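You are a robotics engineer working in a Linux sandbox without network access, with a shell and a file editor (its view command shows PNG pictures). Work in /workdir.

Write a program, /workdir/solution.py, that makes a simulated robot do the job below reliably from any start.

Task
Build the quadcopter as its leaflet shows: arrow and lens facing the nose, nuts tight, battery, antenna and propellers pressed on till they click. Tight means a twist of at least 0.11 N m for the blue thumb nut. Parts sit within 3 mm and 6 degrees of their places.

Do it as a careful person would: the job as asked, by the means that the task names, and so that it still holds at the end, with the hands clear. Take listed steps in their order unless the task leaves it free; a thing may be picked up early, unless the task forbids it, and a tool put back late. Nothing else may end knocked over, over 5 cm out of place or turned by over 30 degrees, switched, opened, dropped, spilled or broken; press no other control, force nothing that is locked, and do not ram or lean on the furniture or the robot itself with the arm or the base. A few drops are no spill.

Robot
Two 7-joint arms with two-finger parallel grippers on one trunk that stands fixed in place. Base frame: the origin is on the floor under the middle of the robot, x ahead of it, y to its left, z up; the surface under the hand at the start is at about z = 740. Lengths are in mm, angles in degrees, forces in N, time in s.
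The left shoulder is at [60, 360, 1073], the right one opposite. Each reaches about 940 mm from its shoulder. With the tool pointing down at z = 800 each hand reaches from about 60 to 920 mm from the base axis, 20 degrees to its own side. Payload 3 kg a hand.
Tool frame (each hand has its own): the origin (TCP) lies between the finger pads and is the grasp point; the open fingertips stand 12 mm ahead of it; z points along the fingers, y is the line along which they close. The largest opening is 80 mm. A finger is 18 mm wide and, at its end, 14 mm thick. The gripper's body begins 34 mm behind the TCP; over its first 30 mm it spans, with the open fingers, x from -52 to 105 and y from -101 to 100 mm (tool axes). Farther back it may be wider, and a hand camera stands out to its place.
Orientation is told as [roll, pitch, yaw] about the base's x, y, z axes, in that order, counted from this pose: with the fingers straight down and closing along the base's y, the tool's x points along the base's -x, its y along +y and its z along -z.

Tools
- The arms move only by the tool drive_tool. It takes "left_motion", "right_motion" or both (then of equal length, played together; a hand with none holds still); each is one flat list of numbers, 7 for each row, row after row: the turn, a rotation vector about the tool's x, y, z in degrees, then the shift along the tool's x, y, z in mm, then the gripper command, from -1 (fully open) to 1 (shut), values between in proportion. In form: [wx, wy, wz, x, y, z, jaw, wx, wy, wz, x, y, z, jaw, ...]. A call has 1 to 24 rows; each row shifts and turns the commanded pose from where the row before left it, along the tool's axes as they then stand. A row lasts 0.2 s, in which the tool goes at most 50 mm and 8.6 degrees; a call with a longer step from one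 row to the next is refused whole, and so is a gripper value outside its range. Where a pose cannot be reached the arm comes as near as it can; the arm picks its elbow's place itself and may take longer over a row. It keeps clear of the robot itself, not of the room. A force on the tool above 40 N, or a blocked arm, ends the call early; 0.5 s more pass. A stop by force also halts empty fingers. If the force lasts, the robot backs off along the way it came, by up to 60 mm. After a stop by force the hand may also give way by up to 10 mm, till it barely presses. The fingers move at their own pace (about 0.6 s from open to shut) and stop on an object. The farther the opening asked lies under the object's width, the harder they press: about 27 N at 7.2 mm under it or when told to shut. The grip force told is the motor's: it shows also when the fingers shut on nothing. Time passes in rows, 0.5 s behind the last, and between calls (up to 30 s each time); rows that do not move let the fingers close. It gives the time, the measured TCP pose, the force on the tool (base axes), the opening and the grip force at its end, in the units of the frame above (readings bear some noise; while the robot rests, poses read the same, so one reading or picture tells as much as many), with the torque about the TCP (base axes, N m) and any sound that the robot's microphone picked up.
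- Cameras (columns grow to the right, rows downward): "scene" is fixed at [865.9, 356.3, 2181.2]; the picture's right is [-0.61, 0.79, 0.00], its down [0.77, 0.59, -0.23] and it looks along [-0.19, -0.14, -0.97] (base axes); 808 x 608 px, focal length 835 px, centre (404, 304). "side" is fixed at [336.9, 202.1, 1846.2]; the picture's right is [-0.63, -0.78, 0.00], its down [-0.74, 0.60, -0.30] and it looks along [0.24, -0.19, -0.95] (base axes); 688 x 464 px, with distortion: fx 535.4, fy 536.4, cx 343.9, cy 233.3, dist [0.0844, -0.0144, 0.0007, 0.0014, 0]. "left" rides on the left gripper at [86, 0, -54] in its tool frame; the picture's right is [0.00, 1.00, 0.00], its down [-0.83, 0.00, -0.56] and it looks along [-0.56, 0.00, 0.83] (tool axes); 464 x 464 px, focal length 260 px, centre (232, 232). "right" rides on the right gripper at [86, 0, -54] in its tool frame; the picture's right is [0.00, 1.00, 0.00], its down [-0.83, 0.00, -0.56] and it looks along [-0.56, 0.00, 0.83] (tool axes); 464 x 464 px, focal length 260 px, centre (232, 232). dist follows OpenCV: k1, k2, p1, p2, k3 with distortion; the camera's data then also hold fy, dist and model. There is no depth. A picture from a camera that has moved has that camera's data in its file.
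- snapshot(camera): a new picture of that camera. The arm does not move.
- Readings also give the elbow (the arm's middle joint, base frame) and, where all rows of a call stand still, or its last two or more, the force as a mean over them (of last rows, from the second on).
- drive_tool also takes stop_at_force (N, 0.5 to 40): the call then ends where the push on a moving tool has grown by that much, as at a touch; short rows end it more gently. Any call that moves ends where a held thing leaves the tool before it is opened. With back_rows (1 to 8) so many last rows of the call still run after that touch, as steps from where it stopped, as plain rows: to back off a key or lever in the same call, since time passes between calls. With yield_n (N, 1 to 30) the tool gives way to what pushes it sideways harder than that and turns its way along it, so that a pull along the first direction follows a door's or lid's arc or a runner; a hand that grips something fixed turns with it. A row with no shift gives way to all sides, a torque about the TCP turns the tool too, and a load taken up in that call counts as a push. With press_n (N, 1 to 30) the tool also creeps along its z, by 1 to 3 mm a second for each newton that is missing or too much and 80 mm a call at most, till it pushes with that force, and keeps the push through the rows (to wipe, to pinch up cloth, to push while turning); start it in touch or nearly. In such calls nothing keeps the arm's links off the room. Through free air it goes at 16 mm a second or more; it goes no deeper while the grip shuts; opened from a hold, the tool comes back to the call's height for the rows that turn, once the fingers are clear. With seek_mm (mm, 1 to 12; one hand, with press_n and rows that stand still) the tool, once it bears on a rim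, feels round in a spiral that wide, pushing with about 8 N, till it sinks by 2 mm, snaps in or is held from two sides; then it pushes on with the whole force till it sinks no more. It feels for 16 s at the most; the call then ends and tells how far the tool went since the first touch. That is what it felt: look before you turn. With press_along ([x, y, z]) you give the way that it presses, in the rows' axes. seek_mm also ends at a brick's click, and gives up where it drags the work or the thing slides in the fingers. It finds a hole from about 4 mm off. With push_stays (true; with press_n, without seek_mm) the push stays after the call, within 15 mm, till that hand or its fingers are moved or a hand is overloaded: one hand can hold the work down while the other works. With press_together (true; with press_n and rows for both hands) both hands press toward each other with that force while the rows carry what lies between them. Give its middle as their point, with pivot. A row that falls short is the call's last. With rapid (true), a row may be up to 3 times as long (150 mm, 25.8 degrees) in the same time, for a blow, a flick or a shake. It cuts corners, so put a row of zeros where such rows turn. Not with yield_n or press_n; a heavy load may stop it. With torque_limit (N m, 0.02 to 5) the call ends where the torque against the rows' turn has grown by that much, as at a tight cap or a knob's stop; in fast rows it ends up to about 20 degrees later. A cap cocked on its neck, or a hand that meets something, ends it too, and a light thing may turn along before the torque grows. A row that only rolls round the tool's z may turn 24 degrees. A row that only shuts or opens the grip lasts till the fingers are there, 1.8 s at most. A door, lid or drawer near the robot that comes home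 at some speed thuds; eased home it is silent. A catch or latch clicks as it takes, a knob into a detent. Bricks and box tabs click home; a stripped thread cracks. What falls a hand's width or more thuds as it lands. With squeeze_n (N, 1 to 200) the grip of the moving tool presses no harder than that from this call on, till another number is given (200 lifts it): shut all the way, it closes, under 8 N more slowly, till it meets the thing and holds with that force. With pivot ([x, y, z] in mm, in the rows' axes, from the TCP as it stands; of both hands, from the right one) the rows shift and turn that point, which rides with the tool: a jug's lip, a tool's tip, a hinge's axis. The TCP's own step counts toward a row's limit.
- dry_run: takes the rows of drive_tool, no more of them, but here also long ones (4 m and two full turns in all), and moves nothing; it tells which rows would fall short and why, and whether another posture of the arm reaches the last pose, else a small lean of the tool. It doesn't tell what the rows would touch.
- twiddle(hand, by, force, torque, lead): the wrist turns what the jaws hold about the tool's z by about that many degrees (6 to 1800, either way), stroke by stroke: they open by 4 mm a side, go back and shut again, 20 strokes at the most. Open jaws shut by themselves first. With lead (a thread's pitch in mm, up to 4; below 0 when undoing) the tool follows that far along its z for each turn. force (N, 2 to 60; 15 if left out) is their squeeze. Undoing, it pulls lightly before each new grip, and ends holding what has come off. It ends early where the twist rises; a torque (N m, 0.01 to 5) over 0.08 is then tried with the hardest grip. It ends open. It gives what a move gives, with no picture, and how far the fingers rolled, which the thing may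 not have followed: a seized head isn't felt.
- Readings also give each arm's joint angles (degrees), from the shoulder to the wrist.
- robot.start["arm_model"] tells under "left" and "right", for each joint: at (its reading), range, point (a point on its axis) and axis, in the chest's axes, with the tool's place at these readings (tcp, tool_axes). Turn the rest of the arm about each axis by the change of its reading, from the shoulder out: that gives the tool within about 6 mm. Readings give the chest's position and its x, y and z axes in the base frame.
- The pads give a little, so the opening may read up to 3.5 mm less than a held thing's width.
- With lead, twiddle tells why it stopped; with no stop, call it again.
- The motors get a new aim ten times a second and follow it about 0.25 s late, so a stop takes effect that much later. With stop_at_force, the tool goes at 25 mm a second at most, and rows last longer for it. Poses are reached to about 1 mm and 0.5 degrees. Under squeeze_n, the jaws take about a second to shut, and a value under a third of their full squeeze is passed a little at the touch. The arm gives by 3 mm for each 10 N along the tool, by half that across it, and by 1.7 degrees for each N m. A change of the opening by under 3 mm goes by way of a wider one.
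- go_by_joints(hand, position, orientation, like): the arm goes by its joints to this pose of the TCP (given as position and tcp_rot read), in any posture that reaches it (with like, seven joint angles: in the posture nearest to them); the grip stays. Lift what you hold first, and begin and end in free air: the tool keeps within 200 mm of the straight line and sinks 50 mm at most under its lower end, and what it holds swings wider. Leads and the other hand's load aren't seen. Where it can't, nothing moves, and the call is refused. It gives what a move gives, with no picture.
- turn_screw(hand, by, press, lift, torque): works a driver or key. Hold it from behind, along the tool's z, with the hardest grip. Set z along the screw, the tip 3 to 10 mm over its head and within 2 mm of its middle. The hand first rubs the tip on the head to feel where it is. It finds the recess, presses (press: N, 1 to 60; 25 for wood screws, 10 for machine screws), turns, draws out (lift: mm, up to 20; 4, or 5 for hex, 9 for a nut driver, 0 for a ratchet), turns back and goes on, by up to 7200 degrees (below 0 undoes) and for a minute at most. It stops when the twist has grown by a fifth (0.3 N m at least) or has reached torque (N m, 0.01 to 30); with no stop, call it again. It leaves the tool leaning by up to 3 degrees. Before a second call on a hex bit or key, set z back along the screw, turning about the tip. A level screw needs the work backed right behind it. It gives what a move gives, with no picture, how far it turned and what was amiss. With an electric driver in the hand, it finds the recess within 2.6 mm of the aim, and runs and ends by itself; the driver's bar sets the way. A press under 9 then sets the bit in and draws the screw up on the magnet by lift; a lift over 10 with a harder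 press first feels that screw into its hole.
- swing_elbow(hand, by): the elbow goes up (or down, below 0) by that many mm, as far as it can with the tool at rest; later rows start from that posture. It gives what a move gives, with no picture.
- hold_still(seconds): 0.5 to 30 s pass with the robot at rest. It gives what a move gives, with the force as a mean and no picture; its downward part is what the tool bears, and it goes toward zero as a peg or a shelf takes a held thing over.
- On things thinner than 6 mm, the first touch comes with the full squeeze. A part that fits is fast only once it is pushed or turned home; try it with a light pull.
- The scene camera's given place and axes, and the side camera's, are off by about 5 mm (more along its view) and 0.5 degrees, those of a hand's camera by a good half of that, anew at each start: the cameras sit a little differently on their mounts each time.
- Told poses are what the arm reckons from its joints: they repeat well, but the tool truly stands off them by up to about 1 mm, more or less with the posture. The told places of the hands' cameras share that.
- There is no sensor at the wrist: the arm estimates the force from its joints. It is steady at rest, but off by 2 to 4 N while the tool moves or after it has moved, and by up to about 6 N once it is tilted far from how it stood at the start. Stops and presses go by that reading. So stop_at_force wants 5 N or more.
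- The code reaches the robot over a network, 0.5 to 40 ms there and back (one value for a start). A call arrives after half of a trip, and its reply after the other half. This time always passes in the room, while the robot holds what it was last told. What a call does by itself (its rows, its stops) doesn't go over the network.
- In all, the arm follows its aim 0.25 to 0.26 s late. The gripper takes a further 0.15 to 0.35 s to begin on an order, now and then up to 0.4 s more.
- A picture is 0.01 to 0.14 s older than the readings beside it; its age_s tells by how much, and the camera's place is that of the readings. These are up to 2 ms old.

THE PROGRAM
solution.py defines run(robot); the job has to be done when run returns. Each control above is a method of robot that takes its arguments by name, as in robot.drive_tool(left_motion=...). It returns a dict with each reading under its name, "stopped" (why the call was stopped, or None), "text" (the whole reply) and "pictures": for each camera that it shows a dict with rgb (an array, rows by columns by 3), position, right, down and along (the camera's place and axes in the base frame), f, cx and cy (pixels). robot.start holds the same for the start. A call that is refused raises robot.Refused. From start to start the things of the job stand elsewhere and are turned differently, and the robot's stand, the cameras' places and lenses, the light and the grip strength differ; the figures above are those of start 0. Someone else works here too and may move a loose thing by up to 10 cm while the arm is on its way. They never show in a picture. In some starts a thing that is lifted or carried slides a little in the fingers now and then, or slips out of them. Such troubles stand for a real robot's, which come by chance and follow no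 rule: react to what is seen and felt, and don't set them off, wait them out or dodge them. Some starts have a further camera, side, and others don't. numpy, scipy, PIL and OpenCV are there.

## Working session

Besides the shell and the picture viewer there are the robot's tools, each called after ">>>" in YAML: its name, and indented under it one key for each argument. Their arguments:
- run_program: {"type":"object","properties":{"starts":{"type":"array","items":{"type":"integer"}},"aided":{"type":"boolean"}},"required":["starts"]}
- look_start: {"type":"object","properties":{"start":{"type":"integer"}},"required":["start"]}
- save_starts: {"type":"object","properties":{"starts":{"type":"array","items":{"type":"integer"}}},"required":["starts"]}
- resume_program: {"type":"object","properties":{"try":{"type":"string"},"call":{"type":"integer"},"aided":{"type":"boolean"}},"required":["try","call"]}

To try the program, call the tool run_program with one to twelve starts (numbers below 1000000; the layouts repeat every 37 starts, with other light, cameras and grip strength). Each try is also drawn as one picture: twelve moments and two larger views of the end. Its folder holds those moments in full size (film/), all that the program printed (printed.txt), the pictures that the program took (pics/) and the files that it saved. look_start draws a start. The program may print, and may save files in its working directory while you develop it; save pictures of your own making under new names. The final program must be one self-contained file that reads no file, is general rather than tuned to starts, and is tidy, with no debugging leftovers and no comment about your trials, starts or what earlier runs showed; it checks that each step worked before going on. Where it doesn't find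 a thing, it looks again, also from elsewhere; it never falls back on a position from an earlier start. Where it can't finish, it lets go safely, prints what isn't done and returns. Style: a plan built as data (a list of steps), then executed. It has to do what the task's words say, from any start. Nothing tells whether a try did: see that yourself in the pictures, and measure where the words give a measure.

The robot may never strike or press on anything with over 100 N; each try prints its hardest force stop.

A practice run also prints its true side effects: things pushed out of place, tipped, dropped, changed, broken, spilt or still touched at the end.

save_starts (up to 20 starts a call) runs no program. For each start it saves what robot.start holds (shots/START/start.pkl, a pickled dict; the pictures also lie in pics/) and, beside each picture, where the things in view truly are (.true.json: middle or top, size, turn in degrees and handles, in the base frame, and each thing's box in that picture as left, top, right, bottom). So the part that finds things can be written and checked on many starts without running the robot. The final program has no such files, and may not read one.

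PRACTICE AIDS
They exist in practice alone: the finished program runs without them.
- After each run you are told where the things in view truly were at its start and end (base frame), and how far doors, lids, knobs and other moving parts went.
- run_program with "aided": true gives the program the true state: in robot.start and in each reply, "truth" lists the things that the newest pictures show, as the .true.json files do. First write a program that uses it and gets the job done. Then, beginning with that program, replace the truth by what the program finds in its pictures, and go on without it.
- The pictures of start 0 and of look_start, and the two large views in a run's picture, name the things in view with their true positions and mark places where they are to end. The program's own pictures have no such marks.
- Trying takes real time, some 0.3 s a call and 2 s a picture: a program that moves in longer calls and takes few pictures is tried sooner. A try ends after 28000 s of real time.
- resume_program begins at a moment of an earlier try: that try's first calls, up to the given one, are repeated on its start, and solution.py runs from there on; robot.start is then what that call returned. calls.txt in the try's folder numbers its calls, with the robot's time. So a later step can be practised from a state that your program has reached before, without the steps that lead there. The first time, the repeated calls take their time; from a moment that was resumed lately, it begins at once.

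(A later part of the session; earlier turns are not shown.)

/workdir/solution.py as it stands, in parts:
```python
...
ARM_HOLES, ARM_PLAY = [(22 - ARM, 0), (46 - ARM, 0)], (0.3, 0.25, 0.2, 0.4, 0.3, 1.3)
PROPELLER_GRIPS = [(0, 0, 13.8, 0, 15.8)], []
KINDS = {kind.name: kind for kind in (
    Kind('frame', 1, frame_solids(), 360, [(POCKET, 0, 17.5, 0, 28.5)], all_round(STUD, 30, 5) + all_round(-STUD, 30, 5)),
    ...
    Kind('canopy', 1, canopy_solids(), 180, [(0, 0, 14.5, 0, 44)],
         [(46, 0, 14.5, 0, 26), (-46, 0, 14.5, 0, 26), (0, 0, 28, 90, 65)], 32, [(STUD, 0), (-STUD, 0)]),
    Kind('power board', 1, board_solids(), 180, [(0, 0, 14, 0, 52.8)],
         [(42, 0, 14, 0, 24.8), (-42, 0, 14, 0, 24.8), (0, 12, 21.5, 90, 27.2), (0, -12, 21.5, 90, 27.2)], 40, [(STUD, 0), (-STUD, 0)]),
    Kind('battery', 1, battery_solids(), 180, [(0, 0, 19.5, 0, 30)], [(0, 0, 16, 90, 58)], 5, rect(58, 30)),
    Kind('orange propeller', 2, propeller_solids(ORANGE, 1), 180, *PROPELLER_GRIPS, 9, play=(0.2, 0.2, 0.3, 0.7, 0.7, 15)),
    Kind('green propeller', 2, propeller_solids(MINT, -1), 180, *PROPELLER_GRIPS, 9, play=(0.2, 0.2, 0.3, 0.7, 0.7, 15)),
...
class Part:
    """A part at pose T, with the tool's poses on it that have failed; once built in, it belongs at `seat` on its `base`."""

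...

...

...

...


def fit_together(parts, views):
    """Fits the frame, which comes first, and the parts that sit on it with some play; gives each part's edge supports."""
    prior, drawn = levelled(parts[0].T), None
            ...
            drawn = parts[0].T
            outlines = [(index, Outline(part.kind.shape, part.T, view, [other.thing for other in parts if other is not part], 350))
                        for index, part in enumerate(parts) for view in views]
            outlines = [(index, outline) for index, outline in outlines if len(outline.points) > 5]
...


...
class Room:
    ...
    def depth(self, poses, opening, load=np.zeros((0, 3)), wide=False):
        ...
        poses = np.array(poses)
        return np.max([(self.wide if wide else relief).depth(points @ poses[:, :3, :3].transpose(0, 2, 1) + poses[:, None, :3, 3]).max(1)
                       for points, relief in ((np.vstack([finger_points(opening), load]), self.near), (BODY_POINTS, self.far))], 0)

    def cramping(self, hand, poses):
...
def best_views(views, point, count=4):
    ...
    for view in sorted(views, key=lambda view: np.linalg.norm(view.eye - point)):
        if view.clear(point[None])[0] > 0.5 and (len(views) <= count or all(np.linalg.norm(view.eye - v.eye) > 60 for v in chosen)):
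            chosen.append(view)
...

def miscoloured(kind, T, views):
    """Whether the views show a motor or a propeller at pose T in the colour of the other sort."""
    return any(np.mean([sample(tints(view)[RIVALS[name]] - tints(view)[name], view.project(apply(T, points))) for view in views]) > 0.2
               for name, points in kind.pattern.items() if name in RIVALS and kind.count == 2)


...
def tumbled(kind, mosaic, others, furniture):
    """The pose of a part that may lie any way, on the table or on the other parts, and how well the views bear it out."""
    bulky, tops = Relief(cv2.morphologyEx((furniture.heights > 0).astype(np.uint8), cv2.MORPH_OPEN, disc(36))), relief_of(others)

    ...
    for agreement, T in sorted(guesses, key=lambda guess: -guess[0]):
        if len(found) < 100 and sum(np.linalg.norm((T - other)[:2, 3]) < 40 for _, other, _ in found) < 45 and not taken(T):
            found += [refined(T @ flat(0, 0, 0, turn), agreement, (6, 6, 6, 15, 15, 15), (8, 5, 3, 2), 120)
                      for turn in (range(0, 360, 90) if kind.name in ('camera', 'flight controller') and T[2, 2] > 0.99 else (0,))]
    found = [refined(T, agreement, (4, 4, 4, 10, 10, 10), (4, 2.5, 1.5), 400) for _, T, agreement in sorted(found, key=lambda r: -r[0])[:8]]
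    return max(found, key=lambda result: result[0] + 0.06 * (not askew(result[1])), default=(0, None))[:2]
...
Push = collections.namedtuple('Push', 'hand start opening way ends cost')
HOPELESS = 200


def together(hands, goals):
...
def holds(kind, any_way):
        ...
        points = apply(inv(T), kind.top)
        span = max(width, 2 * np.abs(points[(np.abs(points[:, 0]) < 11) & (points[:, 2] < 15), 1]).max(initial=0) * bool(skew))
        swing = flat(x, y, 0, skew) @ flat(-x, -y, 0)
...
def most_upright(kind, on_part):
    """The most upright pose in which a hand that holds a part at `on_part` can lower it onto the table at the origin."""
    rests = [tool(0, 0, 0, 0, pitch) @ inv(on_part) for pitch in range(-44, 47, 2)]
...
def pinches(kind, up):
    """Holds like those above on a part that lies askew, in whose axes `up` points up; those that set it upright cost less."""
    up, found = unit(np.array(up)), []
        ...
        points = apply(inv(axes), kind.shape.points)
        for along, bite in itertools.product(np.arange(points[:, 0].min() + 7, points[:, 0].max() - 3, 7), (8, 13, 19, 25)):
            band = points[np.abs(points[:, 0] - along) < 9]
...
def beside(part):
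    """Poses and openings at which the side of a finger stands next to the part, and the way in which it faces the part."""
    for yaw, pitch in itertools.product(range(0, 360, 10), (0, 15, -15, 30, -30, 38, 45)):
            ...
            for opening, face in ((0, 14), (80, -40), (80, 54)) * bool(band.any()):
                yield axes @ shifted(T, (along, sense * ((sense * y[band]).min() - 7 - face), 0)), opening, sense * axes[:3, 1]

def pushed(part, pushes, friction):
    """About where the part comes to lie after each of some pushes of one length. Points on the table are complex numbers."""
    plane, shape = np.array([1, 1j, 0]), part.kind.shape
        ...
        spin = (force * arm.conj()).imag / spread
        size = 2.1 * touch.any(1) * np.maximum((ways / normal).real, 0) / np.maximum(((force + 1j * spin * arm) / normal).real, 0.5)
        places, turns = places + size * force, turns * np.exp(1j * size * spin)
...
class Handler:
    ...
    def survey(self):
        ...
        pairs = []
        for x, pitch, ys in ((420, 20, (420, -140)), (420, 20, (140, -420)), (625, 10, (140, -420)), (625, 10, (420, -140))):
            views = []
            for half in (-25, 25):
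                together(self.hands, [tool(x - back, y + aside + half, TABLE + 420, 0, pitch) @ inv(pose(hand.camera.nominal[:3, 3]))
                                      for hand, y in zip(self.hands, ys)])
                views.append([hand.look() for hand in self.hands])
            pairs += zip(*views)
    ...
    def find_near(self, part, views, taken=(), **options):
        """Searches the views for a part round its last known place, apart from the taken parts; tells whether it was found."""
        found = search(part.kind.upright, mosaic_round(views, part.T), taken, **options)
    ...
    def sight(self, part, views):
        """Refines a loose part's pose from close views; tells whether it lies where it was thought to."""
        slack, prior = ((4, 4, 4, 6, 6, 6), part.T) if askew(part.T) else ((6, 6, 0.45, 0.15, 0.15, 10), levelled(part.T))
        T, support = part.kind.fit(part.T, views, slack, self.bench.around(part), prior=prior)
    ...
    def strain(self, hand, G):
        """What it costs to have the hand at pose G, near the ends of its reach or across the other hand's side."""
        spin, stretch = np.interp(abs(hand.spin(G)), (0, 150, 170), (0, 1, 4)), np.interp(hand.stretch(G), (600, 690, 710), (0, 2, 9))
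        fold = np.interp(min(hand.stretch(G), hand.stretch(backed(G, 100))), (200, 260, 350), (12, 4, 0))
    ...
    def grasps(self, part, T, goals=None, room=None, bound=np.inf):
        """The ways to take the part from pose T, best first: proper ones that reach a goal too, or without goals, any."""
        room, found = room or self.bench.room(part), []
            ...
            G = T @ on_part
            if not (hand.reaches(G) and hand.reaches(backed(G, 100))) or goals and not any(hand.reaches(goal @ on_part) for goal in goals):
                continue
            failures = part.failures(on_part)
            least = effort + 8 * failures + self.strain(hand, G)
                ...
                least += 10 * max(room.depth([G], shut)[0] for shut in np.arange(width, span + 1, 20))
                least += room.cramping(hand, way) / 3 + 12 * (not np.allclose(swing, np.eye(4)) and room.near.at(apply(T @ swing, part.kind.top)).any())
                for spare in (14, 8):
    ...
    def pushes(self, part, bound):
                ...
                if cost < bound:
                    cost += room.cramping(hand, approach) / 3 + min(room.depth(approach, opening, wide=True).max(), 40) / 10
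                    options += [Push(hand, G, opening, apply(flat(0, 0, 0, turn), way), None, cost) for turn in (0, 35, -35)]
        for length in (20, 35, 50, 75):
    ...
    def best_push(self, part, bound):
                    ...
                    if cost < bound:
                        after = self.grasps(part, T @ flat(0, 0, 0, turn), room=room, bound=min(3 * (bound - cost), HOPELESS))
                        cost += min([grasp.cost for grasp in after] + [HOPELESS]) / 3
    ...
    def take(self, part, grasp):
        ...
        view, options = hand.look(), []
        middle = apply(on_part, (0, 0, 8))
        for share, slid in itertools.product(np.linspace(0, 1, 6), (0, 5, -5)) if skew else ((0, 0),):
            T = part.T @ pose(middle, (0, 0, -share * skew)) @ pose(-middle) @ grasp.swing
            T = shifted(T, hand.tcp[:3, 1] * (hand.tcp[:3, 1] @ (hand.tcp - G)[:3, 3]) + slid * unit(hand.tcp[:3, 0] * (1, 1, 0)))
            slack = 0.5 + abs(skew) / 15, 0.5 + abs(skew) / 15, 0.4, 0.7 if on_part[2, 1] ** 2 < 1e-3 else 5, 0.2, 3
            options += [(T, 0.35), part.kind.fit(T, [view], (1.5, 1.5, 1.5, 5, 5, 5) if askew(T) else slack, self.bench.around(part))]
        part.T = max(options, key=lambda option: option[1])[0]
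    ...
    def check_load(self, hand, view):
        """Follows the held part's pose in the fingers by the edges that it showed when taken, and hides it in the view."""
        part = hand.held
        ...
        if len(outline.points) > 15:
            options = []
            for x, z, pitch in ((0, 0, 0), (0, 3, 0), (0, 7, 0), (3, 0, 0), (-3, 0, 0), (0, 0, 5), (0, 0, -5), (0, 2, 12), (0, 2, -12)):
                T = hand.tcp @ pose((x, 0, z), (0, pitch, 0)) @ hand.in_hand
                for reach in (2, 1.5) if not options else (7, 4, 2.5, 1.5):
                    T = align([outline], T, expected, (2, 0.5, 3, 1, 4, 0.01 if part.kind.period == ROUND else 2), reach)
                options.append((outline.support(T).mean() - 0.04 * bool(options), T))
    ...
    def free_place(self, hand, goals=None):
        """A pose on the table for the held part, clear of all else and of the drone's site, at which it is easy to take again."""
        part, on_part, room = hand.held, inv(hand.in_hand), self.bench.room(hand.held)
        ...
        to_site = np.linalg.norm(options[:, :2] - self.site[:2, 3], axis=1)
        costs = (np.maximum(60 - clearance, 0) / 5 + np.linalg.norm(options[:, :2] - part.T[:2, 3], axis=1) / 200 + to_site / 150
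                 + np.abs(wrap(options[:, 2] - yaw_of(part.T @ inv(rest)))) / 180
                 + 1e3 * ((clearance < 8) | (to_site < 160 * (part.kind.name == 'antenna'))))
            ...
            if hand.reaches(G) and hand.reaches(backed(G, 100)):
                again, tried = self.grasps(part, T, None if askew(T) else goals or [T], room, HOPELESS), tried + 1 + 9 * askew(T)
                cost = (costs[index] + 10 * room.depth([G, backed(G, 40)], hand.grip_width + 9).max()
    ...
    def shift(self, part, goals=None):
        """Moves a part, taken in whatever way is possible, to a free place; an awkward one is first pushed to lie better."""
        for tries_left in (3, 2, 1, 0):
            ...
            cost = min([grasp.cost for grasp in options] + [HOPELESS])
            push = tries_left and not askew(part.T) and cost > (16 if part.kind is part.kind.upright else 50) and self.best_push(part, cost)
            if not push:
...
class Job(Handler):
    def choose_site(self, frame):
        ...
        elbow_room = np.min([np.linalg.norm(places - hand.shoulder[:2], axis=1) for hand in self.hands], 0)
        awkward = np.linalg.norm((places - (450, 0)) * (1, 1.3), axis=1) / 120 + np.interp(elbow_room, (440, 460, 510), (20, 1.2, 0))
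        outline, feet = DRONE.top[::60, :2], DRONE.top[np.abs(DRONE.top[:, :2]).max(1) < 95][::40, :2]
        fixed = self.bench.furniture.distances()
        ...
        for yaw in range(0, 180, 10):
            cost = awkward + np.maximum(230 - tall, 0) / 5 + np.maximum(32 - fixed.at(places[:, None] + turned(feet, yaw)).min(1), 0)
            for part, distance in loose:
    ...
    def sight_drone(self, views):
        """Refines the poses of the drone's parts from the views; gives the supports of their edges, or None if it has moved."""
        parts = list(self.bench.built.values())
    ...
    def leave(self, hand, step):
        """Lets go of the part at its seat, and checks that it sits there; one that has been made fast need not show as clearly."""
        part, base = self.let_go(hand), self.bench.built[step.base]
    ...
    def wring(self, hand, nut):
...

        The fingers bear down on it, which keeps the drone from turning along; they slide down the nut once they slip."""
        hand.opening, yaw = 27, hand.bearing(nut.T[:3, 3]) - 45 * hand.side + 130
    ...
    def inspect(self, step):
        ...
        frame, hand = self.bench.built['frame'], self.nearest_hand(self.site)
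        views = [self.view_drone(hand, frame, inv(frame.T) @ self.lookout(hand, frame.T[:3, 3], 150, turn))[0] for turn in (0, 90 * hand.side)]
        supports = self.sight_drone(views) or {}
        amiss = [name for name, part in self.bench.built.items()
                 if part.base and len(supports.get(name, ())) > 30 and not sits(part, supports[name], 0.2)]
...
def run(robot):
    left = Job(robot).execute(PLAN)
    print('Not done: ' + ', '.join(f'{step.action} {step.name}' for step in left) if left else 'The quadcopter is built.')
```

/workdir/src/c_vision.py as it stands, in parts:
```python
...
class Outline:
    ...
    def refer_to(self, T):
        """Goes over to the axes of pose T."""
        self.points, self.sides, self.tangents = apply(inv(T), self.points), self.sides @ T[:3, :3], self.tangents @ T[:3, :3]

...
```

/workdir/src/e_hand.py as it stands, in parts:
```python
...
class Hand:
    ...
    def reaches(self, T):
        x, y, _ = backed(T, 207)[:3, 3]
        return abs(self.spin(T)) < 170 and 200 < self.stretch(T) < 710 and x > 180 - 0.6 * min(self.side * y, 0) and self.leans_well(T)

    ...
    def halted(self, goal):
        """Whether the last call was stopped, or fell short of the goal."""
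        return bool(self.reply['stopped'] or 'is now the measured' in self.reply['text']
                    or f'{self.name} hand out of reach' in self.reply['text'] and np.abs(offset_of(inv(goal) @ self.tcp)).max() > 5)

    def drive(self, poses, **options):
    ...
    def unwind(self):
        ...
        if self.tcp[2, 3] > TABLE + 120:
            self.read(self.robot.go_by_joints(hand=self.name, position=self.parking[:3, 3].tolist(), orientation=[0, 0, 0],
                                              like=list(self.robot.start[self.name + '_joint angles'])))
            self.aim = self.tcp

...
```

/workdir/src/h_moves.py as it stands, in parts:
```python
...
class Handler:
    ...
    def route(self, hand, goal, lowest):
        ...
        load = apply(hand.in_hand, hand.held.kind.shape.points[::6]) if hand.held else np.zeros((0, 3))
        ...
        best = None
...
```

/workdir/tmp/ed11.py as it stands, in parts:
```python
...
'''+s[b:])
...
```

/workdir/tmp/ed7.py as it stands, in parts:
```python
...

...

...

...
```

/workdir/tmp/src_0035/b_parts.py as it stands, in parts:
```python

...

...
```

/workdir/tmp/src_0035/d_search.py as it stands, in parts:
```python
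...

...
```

```bash
cd /workdir && cat > tmp/ed13.py <<'EOF'
exec(open('tmp/ed7.py').read().split('sub(H,')[0])
B,C,D,E='src/b_parts.py','src/c_vision.py','src/d_search.py','src/e_hand.py'
sub(B,"the kit: x points to the nose, z up from a part's foot","the kit: x to the nose, z up from a part's foot")
sub(B,"MAT, HOLE, BLACK, CARBON, CHIP, CELL = (105, 128, 152), (10, 11, 13), (22, 22, 23), (52, 50, 50), (62, 60, 60), (68, 68, 70)",
 "HOLE, BLACK, CARBON, CHIP, CELL = (10, 11, 13), (22, 22, 23), (52, 50, 50), (62, 60, 60), (68, 68, 70)")
sub(B,"LABEL, BOTH = (72, 72, 74), (1, -1)","MAT, LABEL = (105, 128, 152), (72, 72, 74)\nBOTH = (1, -1)")
sub(C,"        self.points, self.sides, self.tangents = apply(inv(T), self.points), self.sides @ T[:3, :3], self.tangents @ T[:3, :3]",
 "        self.points = apply(inv(T), self.points)\n        self.sides, self.tangents = self.sides @ T[:3, :3], self.tangents @ T[:3, :3]")
sub(D,"""    'red': ((185, 58, 52), 0.2, 25, 9), 'orange': ((211, 120, 61), 0.15, 18, 9), 'yellow': ((190, 165, 80), 0.2, 15, 10),
    'green': ((62, 118, 88), 0.15, 18, 7), 'mint': ((132, 172, 143), 0.15, 12, 6), 'blue': ((62, 105, 175), 0.22, 18, 12),
""","""    'red': ((185, 58, 52), 0.2, 25, 9), 'orange': ((211, 120, 61), 0.15, 18, 9),
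    'yellow': ((190, 165, 80), 0.2, 15, 10), 'green': ((62, 118, 88), 0.15, 18, 7),
    'mint': ((132, 172, 143), 0.15, 12, 6), 'blue': ((62, 105, 175), 0.22, 18, 12),
""")
sub(D,"root = np.linalg.inv(np.linalg.cholesky(np.outer(colour, colour) * shade ** 2 + glare ** 2 + noise ** 2 * np.eye(3)))",
 "spread = np.outer(colour, colour) * shade ** 2 + glare ** 2 + noise ** 2 * np.eye(3)\n            root = inv(np.linalg.cholesky(spread))")
sub(D,"    depth, which, _ = map(np.concatenate, zip(*[shape.cast(eye, some) for some in np.array_split(rays, len(rays) // 4000 + 1)]))",
 "    casts = [shape.cast(eye, some) for some in np.array_split(rays, len(rays) // 4000 + 1)]\n    depth, which, _ = map(np.concatenate, zip(*casts))")
sub(D,"        ring = (self.layer('ground', 0) + 1 - self.layer(max(groups.keys() - {'ground'}, key=lambda n: len(groups[n])), 6)) / 2",
 "        main = max(groups.keys() - {'ground'}, key=lambda name: len(groups[name]))\n        ring = (self.layer('ground', 0) + 1 - self.layer(main, 6)) / 2")
sub(D,"    rays = np.dstack([(pixels - a.centre) / a.focal, np.ones(pixels.shape[:2])]) @ np.array([across, np.cross(along, across), along])",
 "    axes = np.array([across, np.cross(along, across), along])\n    rays = np.dstack([(pixels - a.centre) / a.focal, np.ones(pixels.shape[:2])]) @ axes")
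sub(D,"        return tuple(np.clip(np.rint((points[..., :2] - self.LOW) / self.CELL).astype(int), 0, np.array(self.SIZE) - 1).T)",
 "        cells = np.rint((points[..., :2] - self.LOW) / self.CELL).astype(int)\n        return tuple(np.clip(cells, 0, np.array(self.SIZE) - 1).T)")
sub(D,"""    near_parts = parts.grown(14)
    points = points[(points[:, 2] > TABLE + 14) & ((near_parts.at(points) == 0) | (points[:, 2] > TABLE + near_parts.at(points) + 25))]
""","""    tops = parts.grown(14).at(points)
    points = points[(points[:, 2] > TABLE + 14) & ((tops == 0) | (points[:, 2] > TABLE + tops + 25))]
""")
sub(D,"    tents = cv2.morphologyEx(cv2.morphologyEx(covered, cv2.MORPH_CLOSE, disc(18)), cv2.MORPH_OPEN, np.ones((52, 52), np.uint8))",
 "    tents = cv2.morphologyEx(covered, cv2.MORPH_CLOSE, disc(18))\n    tents = cv2.morphologyEx(tents, cv2.MORPH_OPEN, np.ones((52, 52), np.uint8))")
sub(E,"        return abs(self.spin(T)) < 170 and 200 < self.stretch(T) < 710 and x > 180 - 0.6 * min(self.side * y, 0) and self.leans_well(T)",
 "        ahead = x > 180 - 0.6 * min(self.side * y, 0)\n        return ahead and abs(self.spin(T)) < 170 and 200 < self.stretch(T) < 710 and self.leans_well(T)")
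sub(E,"""        return bool(self.reply['stopped'] or 'is now the measured' in self.reply['text']
                    or f'{self.name} hand out of reach' in self.reply['text'] and np.abs(offset_of(inv(goal) @ self.tcp)).max() > 5)
""","""        text, miss = self.reply['text'], np.abs(offset_of(inv(goal) @ self.tcp)).max()
        short = f'{self.name} hand out of reach' in text and miss > 5
        return bool(self.reply['stopped'] or 'is now the measured' in text or short)
""")
sub(E,"""            self.read(self.robot.go_by_joints(hand=self.name, position=self.parking[:3, 3].tolist(), orientation=[0, 0, 0],
                                              like=list(self.robot.start[self.name + '_joint angles'])))
""","""            place, posture = self.parking[:3, 3].tolist(), list(self.robot.start[self.name + '_joint angles'])
            self.read(self.robot.go_by_joints(hand=self.name, position=place, orientation=[0, 0, 0], like=posture))
""")
sub(K,"A part at pose T, with the tool's poses on it that have failed; once built in, it belongs at `seat` on its `base`.","A part at pose T, with the tool's poses on it that have failed; once built in, it has a `seat` on its `base`.")
sub(K,"Fits the frame, which comes first, and the parts that sit on it with some play; gives each part's edge supports.","Fits the frame, which comes first, and the parts that sit on it with some play; gives their edge supports.")
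sub(K,"""            outlines = [(index, Outline(part.kind.shape, part.T, view, [other.thing for other in parts if other is not part], 350))
""","""            outlines = [(index, Outline(*part.thing, view, [other.thing for other in parts if other is not part], 350))
""")
sub(K,"""         [(42, 0, 14, 0, 24.8), (-42, 0, 14, 0, 24.8), (0, 12, 21.5, 90, 27.2), (0, -12, 21.5, 90, 27.2)], 40, [(STUD, 0), (-STUD, 0)]),""",
"""         [(42, 0, 14, 0, 24.8), (-42, 0, 14, 0, 24.8), (0, 12, 21.5, 90, 27.2), (0, -12, 21.5, 90, 27.2)], 40, STUDS),""")
sub(K,"32, [(STUD, 0), (-STUD, 0)]),","32, STUDS),")
sub(K,"PROPELLER_GRIPS = [(0, 0, 13.8, 0, 15.8)], []\n","PROPELLER_GRIPS, PROPELLER_PLAY = ([(0, 0, 13.8, 0, 15.8)], []), (0.2, 0.2, 0.3, 0.7, 0.7, 15)\nSTUDS = [(STUD, 0), (-STUD, 0)]\n")
s=open(K).read(); open(K,'w').write(s.replace("play=(0.2, 0.2, 0.3, 0.7, 0.7, 15)","play=PROPELLER_PLAY"))
sub(G,"""        return np.max([(self.wide if wide else relief).depth(points @ poses[:, :3, :3].transpose(0, 2, 1) + poses[:, None, :3, 3]).max(1)
                       for points, relief in ((np.vstack([finger_points(opening), load]), self.near), (BODY_POINTS, self.far))], 0)
""","""        turns, places = poses[:, :3, :3].transpose(0, 2, 1), poses[:, None, :3, 3]
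        pieces = (np.vstack([finger_points(opening), load]), self.near), (BODY_POINTS, self.far)
        return np.max([(self.wide if wide else relief).depth(points @ turns + places).max(1) for points, relief in pieces], 0)
""")
sub(G,"The furniture, the loose parts, those not found where they seemed to lie, and the drone's parts under the names of their steps.","The furniture, the loose parts, those missed where they seemed to lie, and the built ones by their steps' names.")
sub(G,"        if view.clear(point[None])[0] > 0.5 and (len(views) <= count or all(np.linalg.norm(view.eye - v.eye) > 60 for v in chosen)):",
 "        apart = len(views) <= count or all(np.linalg.norm(view.eye - other.eye) > 60 for other in chosen)\n        if apart and view.clear(point[None])[0] > 0.5:")
sub(G,"""    return any(np.mean([sample(tints(view)[RIVALS[name]] - tints(view)[name], view.project(apply(T, points))) for view in views]) > 0.2
               for name, points in kind.pattern.items() if name in RIVALS and kind.count == 2)
""","""    def excess(name, points):
        return np.mean([sample(tints(view)[RIVALS[name]] - tints(view)[name], view.project(points)) for view in views])
    return kind.count == 2 and any(excess(name, apply(T, kind.pattern[name])) > 0.2 for name in RIVALS.keys() & kind.pattern.keys())
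""")
sub(G,"The pose of a part that may lie any way, on the table or on the other parts, and how well the views bear it out.","The pose of a part that may lie any way, on the table or on other parts, and how well the views bear it out.")
sub(G,"    bulky, tops = Relief(cv2.morphologyEx((furniture.heights > 0).astype(np.uint8), cv2.MORPH_OPEN, disc(36))), relief_of(others)",
 "    bulky = Relief(cv2.morphologyEx((furniture.heights > 0).astype(np.uint8), cv2.MORPH_OPEN, disc(36)))\n    tops = relief_of(others)")
sub(G,"""        if len(found) < 100 and sum(np.linalg.norm((T - other)[:2, 3]) < 40 for _, other, _ in found) < 45 and not taken(T):
            found += [refined(T @ flat(0, 0, 0, turn), agreement, (6, 6, 6, 15, 15, 15), (8, 5, 3, 2), 120)
                      for turn in (range(0, 360, 90) if kind.name in ('camera', 'flight controller') and T[2, 2] > 0.99 else (0,))]
""","""        tried_here = sum(np.linalg.norm((T - other)[:2, 3]) < 40 for _, other, _ in found)
        if len(found) < 100 and tried_here < 45 and not taken(T):
            square = kind.name in ('camera', 'flight controller') and T[2, 2] > 0.99
            found += [refined(T @ flat(0, 0, 0, turn), agreement, (6, 6, 6, 15, 15, 15), (8, 5, 3, 2), 120)
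                      for turn in range(0, 360, 90 if square else 360)]
""")
sub(H,"        span = max(width, 2 * np.abs(points[(np.abs(points[:, 0]) < 11) & (points[:, 2] < 15), 1]).max(initial=0) * bool(skew))",
 "        between = points[(np.abs(points[:, 0]) < 11) & (points[:, 2] < 15), 1]\n        span = max(width, 2 * np.abs(between).max(initial=0) * bool(skew))")
sub(H,"The most upright pose in which a hand that holds a part at `on_part` can lower it onto the table at the origin.","The most upright pose in which a hand that holds a part at `on_part` can set it down at the origin.")
sub(H,"    points = np.vstack([kind.shape.points[::8], apply(on_part, np.vstack([finger_points(40), BODY_POINTS[BODY_POINTS[:, 2] > -55] + (0, 0, 7)]))])",
 "    gripper = np.vstack([finger_points(40), BODY_POINTS[BODY_POINTS[:, 2] > -55] + (0, 0, 7)])\n    points = np.vstack([kind.shape.points[::8], apply(on_part, gripper)])")
sub(H,"Holds like those above on a part that lies askew, in whose axes `up` points up; those that set it upright cost less.","Holds on a part that lies askew, in whose axes `up` points up; those that set it upright cost less.")
sub(H,"        for along, bite in itertools.product(np.arange(points[:, 0].min() + 7, points[:, 0].max() - 3, 7), (8, 13, 19, 25)):",
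 "        stations = np.arange(points[:, 0].min() + 7, points[:, 0].max() - 3, 7)\n        for along, bite in itertools.product(stations, (8, 13, 19, 25)):")
sub(H,"Poses and openings at which the side of a finger stands next to the part, and the way in which it faces the part.","Poses and openings at which the side of a finger stands next to the part, and the way that it then faces.")
sub(H,"                yield axes @ shifted(T, (along, sense * ((sense * y[band]).min() - 7 - face), 0)), opening, sense * axes[:3, 1]",
 "                aside = sense * ((sense * y[band]).min() - 7 - face)\n                yield axes @ shifted(T, (along, aside, 0)), opening, sense * axes[:3, 1]")
sub(H,"About where the part comes to lie after each of some pushes of one length. Points on the table are complex numbers.","About where the part comes to lie after each of some pushes of one length; points are complex numbers here.")
sub(H,"        size = 2.1 * touch.any(1) * np.maximum((ways / normal).real, 0) / np.maximum(((force + 1j * spin * arm) / normal).real, 0.5)",
 "        give = np.maximum(((force + 1j * spin * arm) / normal).real, 0.5)\n        size = 2.1 * touch.any(1) * np.maximum((ways / normal).real, 0) / give")
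sub(H,"""        for x, pitch, ys in ((420, 20, (420, -140)), (420, 20, (140, -420)), (625, 10, (140, -420)), (625, 10, (420, -140))):
""","""        for x, pitch, *ys in ((420, 20, 420, -140), (420, 20, 140, -420), (625, 10, 140, -420), (625, 10, 420, -140)):
""")
sub(H,"""                together(self.hands, [tool(x - back, y + aside + half, TABLE + 420, 0, pitch) @ inv(pose(hand.camera.nominal[:3, 3]))
                                      for hand, y in zip(self.hands, ys)])
""","""                eyes = [tool(x - back, y + aside + half, TABLE + 420, 0, pitch) for y in ys]
                together(self.hands, [T @ pose(-hand.camera.nominal[:3, 3]) for hand, T in zip(self.hands, eyes)])
""")
sub(H,"Searches the views for a part round its last known place, apart from the taken parts; tells whether it was found.","Searches the views for a part round its last known place, apart from the taken parts; tells if it is found.")
sub(H,"        slack, prior = ((4, 4, 4, 6, 6, 6), part.T) if askew(part.T) else ((6, 6, 0.45, 0.15, 0.15, 10), levelled(part.T))",
 "        slack = (4, 4, 4, 6, 6, 6) if askew(part.T) else (6, 6, 0.45, 0.15, 0.15, 10)\n        prior = part.T if askew(part.T) else levelled(part.T)")
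sub(H,"        spin, stretch = np.interp(abs(hand.spin(G)), (0, 150, 170), (0, 1, 4)), np.interp(hand.stretch(G), (600, 690, 710), (0, 2, 9))",
 "        spin = np.interp(abs(hand.spin(G)), (0, 150, 170), (0, 1, 4))\n        stretch = np.interp(hand.stretch(G), (600, 690, 710), (0, 2, 9))")
sub(H,"The ways to take the part from pose T, best first: proper ones that reach a goal too, or without goals, any.","The ways to take the part from pose T, best first: proper ones that also reach a goal, or else any.")
sub(H,"""            if not (hand.reaches(G) and hand.reaches(backed(G, 100))) or goals and not any(hand.reaches(goal @ on_part) for goal in goals):
                continue
""","""            if not (hand.reaches(G) and hand.reaches(backed(G, 100))):
                continue
            if goals and not any(hand.reaches(goal @ on_part) for goal in goals):
                continue
""")
sub(H,"                least += room.cramping(hand, way) / 3 + 12 * (not np.allclose(swing, np.eye(4)) and room.near.at(apply(T @ swing, part.kind.top)).any())",
 "                jostles = not np.allclose(swing, np.eye(4)) and room.near.at(apply(T @ swing, part.kind.top)).any()\n                least += room.cramping(hand, way) / 3 + 12 * jostles")
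sub(H,"                    cost += room.cramping(hand, approach) / 3 + min(room.depth(approach, opening, wide=True).max(), 40) / 10",
 "                    cost += room.cramping(hand, approach) / 3\n                    cost += min(room.depth(approach, opening, wide=True).max(), 40) / 10")
sub(H,"                        after = self.grasps(part, T @ flat(0, 0, 0, turn), room=room, bound=min(3 * (bound - cost), HOPELESS))",
 "                        most = min(3 * (bound - cost), HOPELESS)\n                        after = self.grasps(part, T @ flat(0, 0, 0, turn), room=room, bound=most)")
sub(H,"            T = shifted(T, hand.tcp[:3, 1] * (hand.tcp[:3, 1] @ (hand.tcp - G)[:3, 3]) + slid * unit(hand.tcp[:3, 0] * (1, 1, 0)))",
 "            T = shifted(T, across * (across @ (hand.tcp - G)[:3, 3]) + slid * unit(hand.tcp[:3, 0] * (1, 1, 0)))")
sub(H,"        middle = apply(on_part, (0, 0, 8))","        middle, across = apply(on_part, (0, 0, 8)), hand.tcp[:3, 1]")
sub(H,"            options += [(T, 0.35), part.kind.fit(T, [view], (1.5, 1.5, 1.5, 5, 5, 5) if askew(T) else slack, self.bench.around(part))]",
 "            slack = (1.5, 1.5, 1.5, 5, 5, 5) if askew(T) else slack\n            options += [(T, 0.35), part.kind.fit(T, [view], slack, self.bench.around(part))]")
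sub(H,"Follows the held part's pose in the fingers by the edges that it showed when taken, and hides it in the view.","Follows the held part in the fingers by the edges that it showed when taken, and hides it in the view.")
sub(H,"""            options = []
            for x, z, pitch in ((0, 0, 0), (0, 3, 0), (0, 7, 0), (3, 0, 0), (-3, 0, 0), (0, 0, 5), (0, 0, -5), (0, 2, 12), (0, 2, -12)):
""","""            options, slack = [], (2, 0.5, 3, 1, 4, 0.01 if part.kind.period == ROUND else 2)
            for x, z, pitch in SLIDES:
""")
sub(H,"align([outline], T, expected, (2, 0.5, 3, 1, 4, 0.01 if part.kind.period == ROUND else 2), reach)","align([outline], T, expected, slack, reach)")
sub(H,"HOPELESS = 200\n","HOPELESS = 200\nSLIDES = (0, 0, 0), (0, 3, 0), (0, 7, 0), (3, 0, 0), (-3, 0, 0), (0, 0, 5), (0, 0, -5), (0, 2, 12), (0, 2, -12)\n")
sub(H,"A pose on the table for the held part, clear of all else and of the drone's site, at which it is easy to take again.","A pose on the table for the held part, clear of all else and of the drone's site, and easy to reach again.")
sub(H,"""        costs = (np.maximum(60 - clearance, 0) / 5 + np.linalg.norm(options[:, :2] - part.T[:2, 3], axis=1) / 200 + to_site / 150
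""","""        from_here = np.linalg.norm(options[:, :2] - part.T[:2, 3], axis=1)
        costs = (np.maximum(60 - clearance, 0) / 5 + from_here / 200 + to_site / 150
""")
sub(H,"                again, tried = self.grasps(part, T, None if askew(T) else goals or [T], room, HOPELESS), tried + 1 + 9 * askew(T)",
 "                again = self.grasps(part, T, None if askew(T) else goals or [T], room, HOPELESS)\n                tried += 1 + 9 * askew(T)")
sub(H,"Moves a part, taken in whatever way is possible, to a free place; an awkward one is first pushed to lie better.","Moves a part, taken in any way, to a free place; an awkward one is first pushed to lie better.")
sub(H,"            push = tries_left and not askew(part.T) and cost > (16 if part.kind is part.kind.upright else 50) and self.best_push(part, cost)",
 "            awkward = not askew(part.T) and cost > (16 if part.kind is part.kind.upright else 50)\n            push = tries_left and awkward and self.best_push(part, cost)")
sub(J,"        awkward = np.linalg.norm((places - (450, 0)) * (1, 1.3), axis=1) / 120 + np.interp(elbow_room, (440, 460, 510), (20, 1.2, 0))",
 "        awkward = np.linalg.norm((places - (450, 0)) * (1, 1.3), axis=1) / 120\n        awkward += np.interp(elbow_room, (440, 460, 510), (20, 1.2, 0))")
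sub(J,"            cost = awkward + np.maximum(230 - tall, 0) / 5 + np.maximum(32 - fixed.at(places[:, None] + turned(feet, yaw)).min(1), 0)",
 "            gap = fixed.at(places[:, None] + turned(feet, yaw)).min(1)\n            cost = awkward + np.maximum(230 - tall, 0) / 5 + np.maximum(32 - gap, 0)")
sub(J,"Refines the poses of the drone's parts from the views; gives the supports of their edges, or None if it has moved.","Refines the poses of the drone's parts; gives the supports of their edges, or None if the drone has moved.")
sub(J,"Lets go of the part at its seat, and checks that it sits there; one that has been made fast need not show as clearly.","Lets go of the part and checks that it sits right; one that has been made fast need not show as clearly.")
sub(J,"The fingers bear down on it, which keeps the drone from turning along; they slide down the nut once they slip.","The fingers bear down on it, which keeps the drone from turning along; once they slip, they slide down.")
sub(J,"""        views = [self.view_drone(hand, frame, inv(frame.T) @ self.lookout(hand, frame.T[:3, 3], 150, turn))[0] for turn in (0, 90 * hand.side)]
""","""        views = [self.view_drone(hand, frame, inv(frame.T) @ self.lookout(hand, frame.T[:3, 3], 150, turn))[0]
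                 for turn in (0, 90 * hand.side)]
""")
sub(J,"""    print('Not done: ' + ', '.join(f'{step.action} {step.name}' for step in left) if left else 'The quadcopter is built.')""",
"""    if left:
        print('Not done:', ', '.join(f'{step.action} {step.name}' for step in left))
    else:
        print('The quadcopter is built.')""")
EOF
cp -r src tmp/src_0200 && python tmp/ed13.py && cat > tmp/wrap.py <<'EOF'
"wraps code lines over 120 in src/*.py at the best place inside brackets; keeps the AST"
import ast,glob,io,tokenize
def once(text):
    lines=text.split('\n'); stack=[]; prev=None; cands={}
    for t in tokenize.generate_tokens(io.StringIO(text).readline):
        r,c=t.start; l=lines[r-1]
        if t.type in (tokenize.NL,tokenize.NEWLINE,tokenize.COMMENT,tokenize.INDENT,tokenize.DEDENT,tokenize.ENDMARKER): continue
        if len(l)>120 and not l.lstrip().startswith('note(') and stack and prev.end[0]==r and l[c-1]==' ':
            b=stack[-1]; rank=None
            if t.string=='for': rank=0
            elif t.string=='if' and b['for']: rank=0.5
            elif prev.string==',' and not b['target']: rank=1
            elif t.string in('or','and'): rank=2
            elif t.string in('if','else'): rank=2.5
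            elif t.string=='+' : rank=3
            ind=b['col']
            if rank is not None and c<=121 and ind+len(l)-c<=120 and c-ind>12: cands.setdefault(r,[]).append((len(stack)*4+rank-c/1000,c,ind))
        if t.type==tokenize.OP and t.string in '([{':
            rest=l[c+1:].strip(); stack.append({'col':c+1 if rest else len(l)-len(l.lstrip())+4,'for':False,'target':False})
        elif t.type==tokenize.OP and t.string in ')]}': stack.pop()
        elif stack and t.string=='for': stack[-1]['for']=stack[-1]['target']=True
        elif stack and t.string=='in': stack[-1]['target']=False
        prev=t
    for r in sorted(cands,reverse=True):
        _,c,ind=min(cands[r]); l=lines[r-1]; lines[r-1:r]=[l[:c].rstrip(),' '*ind+l[c:]]; print('\n'.join(lines[r-1:r+1]))
    return '\n'.join(lines)
for f in sorted(glob.glob('/workdir/src/*.py')):
    s=open(f).read(); t=once(s); assert ast.dump(ast.parse(s))==ast.dump(ast.parse(t)); open(f,'w').write(t)
EOF
python tmp/wrap.py; python final.py;  awk 'length>120{print FNR": "$0}' solution.py
```

```text
    corners = [np.c_[np.cos(arc + k * np.pi / 2), np.sin(arc + k * np.pi / 2)] * r
               + (sx * (lx / 2 - r), sy * (ly / 2 - r))
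            block((120, 122, 122), (19, 7, 16, -5), (21, 14, 26, -22)),
            block((120, 122, 122), (22, 8, 26, -20), (22, 8, 26, -38))]
            lathe(BLACK, [(2.5, 26.4), (2.5, 43.7)], n=12),
            lathe(RED, [(6.2, 43.7), (7.85, 45.3), (7.85, 54.5), (4.9, 57.5)])]
    return [lathe(BLUE, [(9.15, 2.6), (9.15, 11.7)], n=24), lathe(BLUE, [(6, 0), (6, 2.6)]),
            decal(HOLE, circle(2.6), 11.7)]
            lathe(CARBON, [(14.9, 4.2), (14.9, 12)], MOTOR, n=24),
            prism((35, 35, 36), rect(43.5, 23.8, 6, 35.5), 0, 3.8),
        lathe((35, 35, 35), [(7.45, 3.7), (7.45, 11.8)], POST),
        lathe(GOLD, [(3, 11.8), (3, 18.2), (1.3, 20.3)], POST, n=12)]
        out += [lathe(STEEL, [(2.3, 3.7), (2.3, 9.7), (1.35, 11.7)], *turned(np.array([r, 0]), angle), n=12)
                for r in (22, 46)]
    matcher = cv2.StereoSGBM_create(16, 80, 5, P1=300, P2=2400, disp12MaxDiff=1, uniquenessRatio=8,
                                    speckleWindowSize=40,
        return [(flat(self.xs[i + rim], self.ys[j + rim], TABLE, best_yaw[i, j]), float(np.exp(best[i, j])))
                for i, j in peaks]
        self.xs, self.ys = (np.arange(low[k] - self.RIM * self.CELL, high[k] + self.RIM * self.CELL, self.CELL)
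                            for k in (0, 1))
    return {name: random.permutation(group)[:int(2 * len(group) ** 0.45)]
            for name, group in groups.items() if len(group) > 8}
    xs, ys = (np.arange(np.floor((shape.low[k] - margin) / cell), (shape.high[k] + margin) / cell + 1) * cell
              for k in (0, 1))
                         *[np.c_[circle(r), np.full(20, z)]
                           for r, z in ((50, -110), (58, -160), (64, -220), (64, -280))]])
    return [np.concatenate([[], *(outline.support(part.T) for index, outline in outlines if parts[index] is part)])
            for part in parts]
    *[Step('click', f'{corner} propeller', f'{blade} propeller', f'{corner} arm', flat(MOTOR, 0, 32, 90))
      for corner, _, blade, _ in CORNERS],
    *[Step('lay', f'{corner} arm', f'{motor} arm', 'frame', flat(0, 0, 0, yaw) @ flat(ARM, 0, 0))
      for corner, motor, _, yaw in CORNERS],
    Kind('camera', 1, camera_solids(), 360, [(0, 0, 23, 0, 21.7)], [(3.7, 0, 24, 90, 29)], 8.5, rect(22, 22),
         (0.35, 0.35, 0.4, 1, 1, 1.5)))}
    Kind('nut', 2, nut_solids(), ROUND, [(0, 0, 18.5, 0, 18.3)], [(0, 0, 14, 0, 18.3)], 17,
         play=(0.15, 0.15, 1.5, 0.3, 0.3, 0.01)),
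    Kind('antenna', 1, antenna_solids(), ROUND, [(0, 0, 25, 0, 11.8)], [(0, 0, 48, 0, 15.7)], 8.5,
         play=(0.2, 0.2, 0.3, 1, 1, 0.01)),
    Kind('flight controller', 1, controller_solids(), 360, [(0, 0, 14, 0, 34.3)], [(0, 0, 14, 90, 34.3)], 9,
         rect(24, 24)),
    Kind('frame', 1, frame_solids(), 360, [(POCKET, 0, 17.5, 0, 28.5)],
         all_round(STUD, 30, 5) + all_round(-STUD, 30, 5)),
    def __init__(self, name, count, solids, period, grips, spare, entry=0.0, holes=((0, 0),),
                 play=(0.35, 0.35, 0.2, 0.3, 0.3, 0.6)):
    found = [refined(T, agreement, (4, 4, 4, 10, 10, 10), (4, 2.5, 1.5), 400)
             for _, T, agreement in sorted(found, key=lambda r: -r[0])[:8]]
               for T, agreement in mosaic.candidates({name: points + (0, 0, lift) for name, points in groups.items()},
                                                     360, 4)]
    guesses = [(agreement - lift / 250, raised(T, lift) @ rest)
               for (rest, groups), lift in itertools.product(attitudes(kind), (0, 10, 22, 36))
        likely = {*sorted(left, key=lambda index: -guesses[index][2])[:3],
                  *sorted(left, key=lambda index: -found[index][0])[:3]}
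               if agreement > 0.4 and free(form, T) and (views := best_views(mosaic.views, T[:3, 3]))
               and not miscoloured(form, T, views)]
               for T, agreement in mosaic.candidates(form.pattern, form.period,
                                                     count + (20 if kind.name == 'camera' else 6))
        T, support = max((fit(form.shape, T @ flat(x, y, 0, turn), views, ON_TABLE, (), (reach, reach / 1.5, 2, 1.5),
                              150)
    return kind.count == 2 and any(excess(name, apply(T, kind.pattern[name])) > 0.2
                                   for name in RIVALS.keys() & kind.pattern.keys())
        return np.max([(self.wide if wide else relief).depth(points @ turns + places).max(1)
                       for points, relief in pieces], 0)
                       if push.hand.reaches(shifted(push.start, push.way))
                       and not room.near.at(apply(ends[0], part.kind.top)).any()]
                    options += [Push(hand, G, opening, apply(flat(0, 0, 0, turn), way), None, cost)
                                for turn in (0, 35, -35)]
        missed = sorted((part for part in self.bench.missed if part.kind.upright is kind),
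                        key=lambda part: part.sighted)
            cost = (20 * depth + room.depth(across, opening, load, wide=True).max() + (height + detour) / 30
                    + room.cramping(hand, across) / 3
            inner = [shifted(T, detour * unit(np.array([420 - T[0, 3], 100 * hand.side - T[1, 3], 0]))) if T[0, 3] > 520
                     else T
    return [flat(place.real, place.imag, TABLE, np.angle(turn, deg=True))
            for place, turn in zip(places - turns * middle, turns)]
    tips, sides, ways = (np.array([(apply(push.start, (0, 0, 8)), push.start[:3, 1], unit(push.way))
                                   for push in pushes]) @ plane).T
                        + np.interp(tilt_of(rest), (0, 15, 50, 180), (0, 2, 20, 40))
                        + apply(rest, kind.shape.points)[:, 2].min() / 2)
            found += [(cost + 8, shifted(T, by), width, 70, shifted(swing, by))
                      for by in np.outer(BOTH, T[:3, 1]) * (70 - span) / 2]
        depths = np.r_[np.arange(1, min(7, total)), np.arange(7, total - 8, 3), np.arange(max(total - 8, 7), total),
                       total]
            options = [(grasp.cost + (arrival(grasp.hand, goal @ grasp.on_part, grasp.width) if goals else 0), grasp,
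                        index)
undefined []
unused ['screw', 'tighten', '__init__', 'lay', 'inspect', 'lay_out', 'run', '_', 'explore']
attrs unused set()
local explore ['step']
local inspect ['step']
2098 lines; over 130: 0 over 120: 2 max 122
1061:     """The furniture, the loose parts, those missed where they seemed to lie, and the built ones by their steps' names."""
1479:         """Searches the views for a part round its last known place, apart from the taken parts; tells if it is found."""
```

```bash
cd /workdir && cat > tmp/ed14.py <<'EOF'
exec(open('tmp/ed7.py').read().split('sub(H,')[0])
B,C,D,E='src/b_parts.py','src/c_vision.py','src/d_search.py','src/e_hand.py'
sub(G,"and the built ones by their steps' names.","and the built ones by name.")
sub(H,"apart from the taken parts; tells if it is found.","apart from the taken ones; tells if it is there.")
sub(D,"speckleWindowSize=40,\n                                    speckleRange=1,","speckleWindowSize=40, speckleRange=1,")
sub(G,"""    guesses = [(agreement - lift / 250, raised(T, lift) @ rest)
               for (rest, groups), lift in itertools.product(attitudes(kind), (0, 10, 22, 36))
               for T, agreement in mosaic.candidates({name: points + (0, 0, lift) for name, points in groups.items()},
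                                                     360, 4)]
    found = []
""","""    guesses, found = [], []
    for (rest, groups), lift in itertools.product(attitudes(kind), (0, 10, 22, 36)):
        candidates = mosaic.candidates({name: points + (0, 0, lift) for name, points in groups.items()}, 360, 4)
        guesses += [(agreement - lift / 250, raised(T, lift) @ rest) for T, agreement in candidates]
""")
sub(G,"""               for T, agreement in mosaic.candidates(form.pattern, form.period,
                                                     count + (20 if kind.name == 'camera' else 6))
""","""               for T, agreement in mosaic.candidates(form.pattern, form.period, count + extra)
""")
sub(G,""".get(kind.name, (0,))
""",""".get(kind.name, (0,))
    extra = 20 if kind.name == 'camera' else 6
""")
sub(G,"""        T, support = max((fit(form.shape, T @ flat(x, y, 0, turn), views, ON_TABLE, (), (reach, reach / 1.5, 2, 1.5),
                              150)
                          for x in spread for y in spread for turn in turns), key=lambda result: result[1])
""","""        fits = [fit(form.shape, T @ flat(x, y, 0, turn), views, ON_TABLE, (), (reach, reach / 1.5, 2, 1.5), 150)
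                for x in spread for y in spread for turn in turns]
        T, support = max(fits, key=lambda result: result[1])
""")
sub(H,"""            inner = [shifted(T, detour * unit(np.array([420 - T[0, 3], 100 * hand.side - T[1, 3], 0]))) if T[0, 3] > 520
                     else T
                     for T in ends]
""","""            inner = [shifted(T, detour * (T[0, 3] > 520) * unit((home - T[:3, 3]) * (1, 1, 0))) for T in ends]
""")
sub(H,"""        opening = max(hand.width, hand.opening)
        best = None
""","""        opening, home, best = max(hand.width, hand.opening), np.array([420, 100 * hand.side, 0]), None
""")
sub(H,"""                    + room.cramping(hand, across) / 3
                    + np.interp(max(stretches), (700, 712, 800), (0, 24, 2000)) + max(300 - min(stretches), 0) / 4)
""","""                    + room.cramping(hand, across) / 3 + max(300 - min(stretches), 0) / 4
                    + np.interp(max(stretches), (700, 712, 800), (0, 24, 2000)))
""")
sub(J,"""        depths = np.r_[np.arange(1, min(7, total)), np.arange(7, total - 8, 3), np.arange(max(total - 8, 7), total),
                       total]
        hand.drive([raised(start, -depth) for depth in (*depths, total)], stop_at_force=9)
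""","""        depths = np.r_[np.arange(1, min(7, total)), np.arange(7, total - 8, 3), np.arange(max(total - 8, 7), total)]
        hand.drive([raised(start, -depth) for depth in (*depths, total, total)], stop_at_force=9)
""")
sub(J,"""            options = [(grasp.cost + (arrival(grasp.hand, goal @ grasp.on_part, grasp.width) if goals else 0), grasp,
                        index)
                       for""","""            options = [(grasp.cost + (arrival(grasp.hand, goal @ grasp.on_part, grasp.width) if goals else 0),
                        grasp, index)
                       for""")
EOF
python tmp/ed14.py && python final.py && (python tmp/t44.py 040_start11 042_start22 > tmp/o1.txt 2>&1; python tmp/t46.py 2>&1 | tail -7 >> tmp/o1.txt) & cd /workdir; sleep 2; python tmp/t18.py 6 21 > tmp/o2.txt 2>&1; wait; cat tmp/o1.txt tmp/o2.txt
```

```text
undefined []
unused ['tighten', 'lay', '__init__', 'explore', 'inspect', 'run', 'screw', 'lay_out', '_']
attrs unused set()
local explore ['step']
local inspect ['step']
2092 lines; over 130: 0 over 120: 0 max 120
040_start11 17 17 22s gone [('camera', array([ 664., -637.,   94.]))] new [('camera', array([ 919., -177.,  -90.]))]
042_start22 17 17 21s gone [] new []
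tumbled camera [(np.float64(0.7), 0.77, array([ 584., -223.,  750.]), 89), (np.float64(0.66), 0.66, array([ 584., -223.,  750.]), 89), (np.float64(0.56), 0.7, array([ 603., -207.,  749.]), 78)]
0.6994655064207923 [ 583.58 -223.13  749.96 -102.85  -36.5  -103.49] 3.935392141342163
16
tumbled camera [(np.float64(0.57), 0.89, array([ 756., -521.,  763.]), 103), (np.float64(0.4), 0.92, array([ 834., -466.,  763.]), 58), (np.float64(0.36), 0.91, array([ 845., -484.,  765.]), 117)]
0.5667806022400628 [ 755.61 -520.89  762.85  -78.39   76.62   56.12] 25.02778673171997
tumbled red arm [(np.float64(0.47), 0.7, array([384., -48., 761.]), 94), (np.float64(0.44), 0.64, array([384., -48., 761.]), 94), (np.float64(0.43), 0.58, array([384., -48., 761.]), 94)]
9.550022840499878 0.47053523963333527 [384.05 -48.   760.63  36.32 105.58  94.94]
6 17
    take antenna [ 867. -260.] right cost 20.6 depth 0.0 stretch 692 lean 21 skew 15 open 30 [ 1. -6.] -60
    down antenna [ 500. -200.] depth 0.0 True lean 44 [-0.    0.69 -0.72]
    push green propeller [781. -65.] cost 12 lean 15 open 80 [-61. -43.   0.] [-21.  54.   0.   0.   0. -60.]
    site [450.   0.] moves 9 cpu 62
21 17
    take orange propeller [ 911. -319.] right cost 145.6 depth 3.7 stretch 705 lean 45 skew 59 open 68 [0. 0.] -170
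    down orange propeller [ 620. -140.] depth 0.0 True lean 45 [ 0.67  0.25 -0.7 ]
    site [450.   0.] moves 7 cpu 17
```

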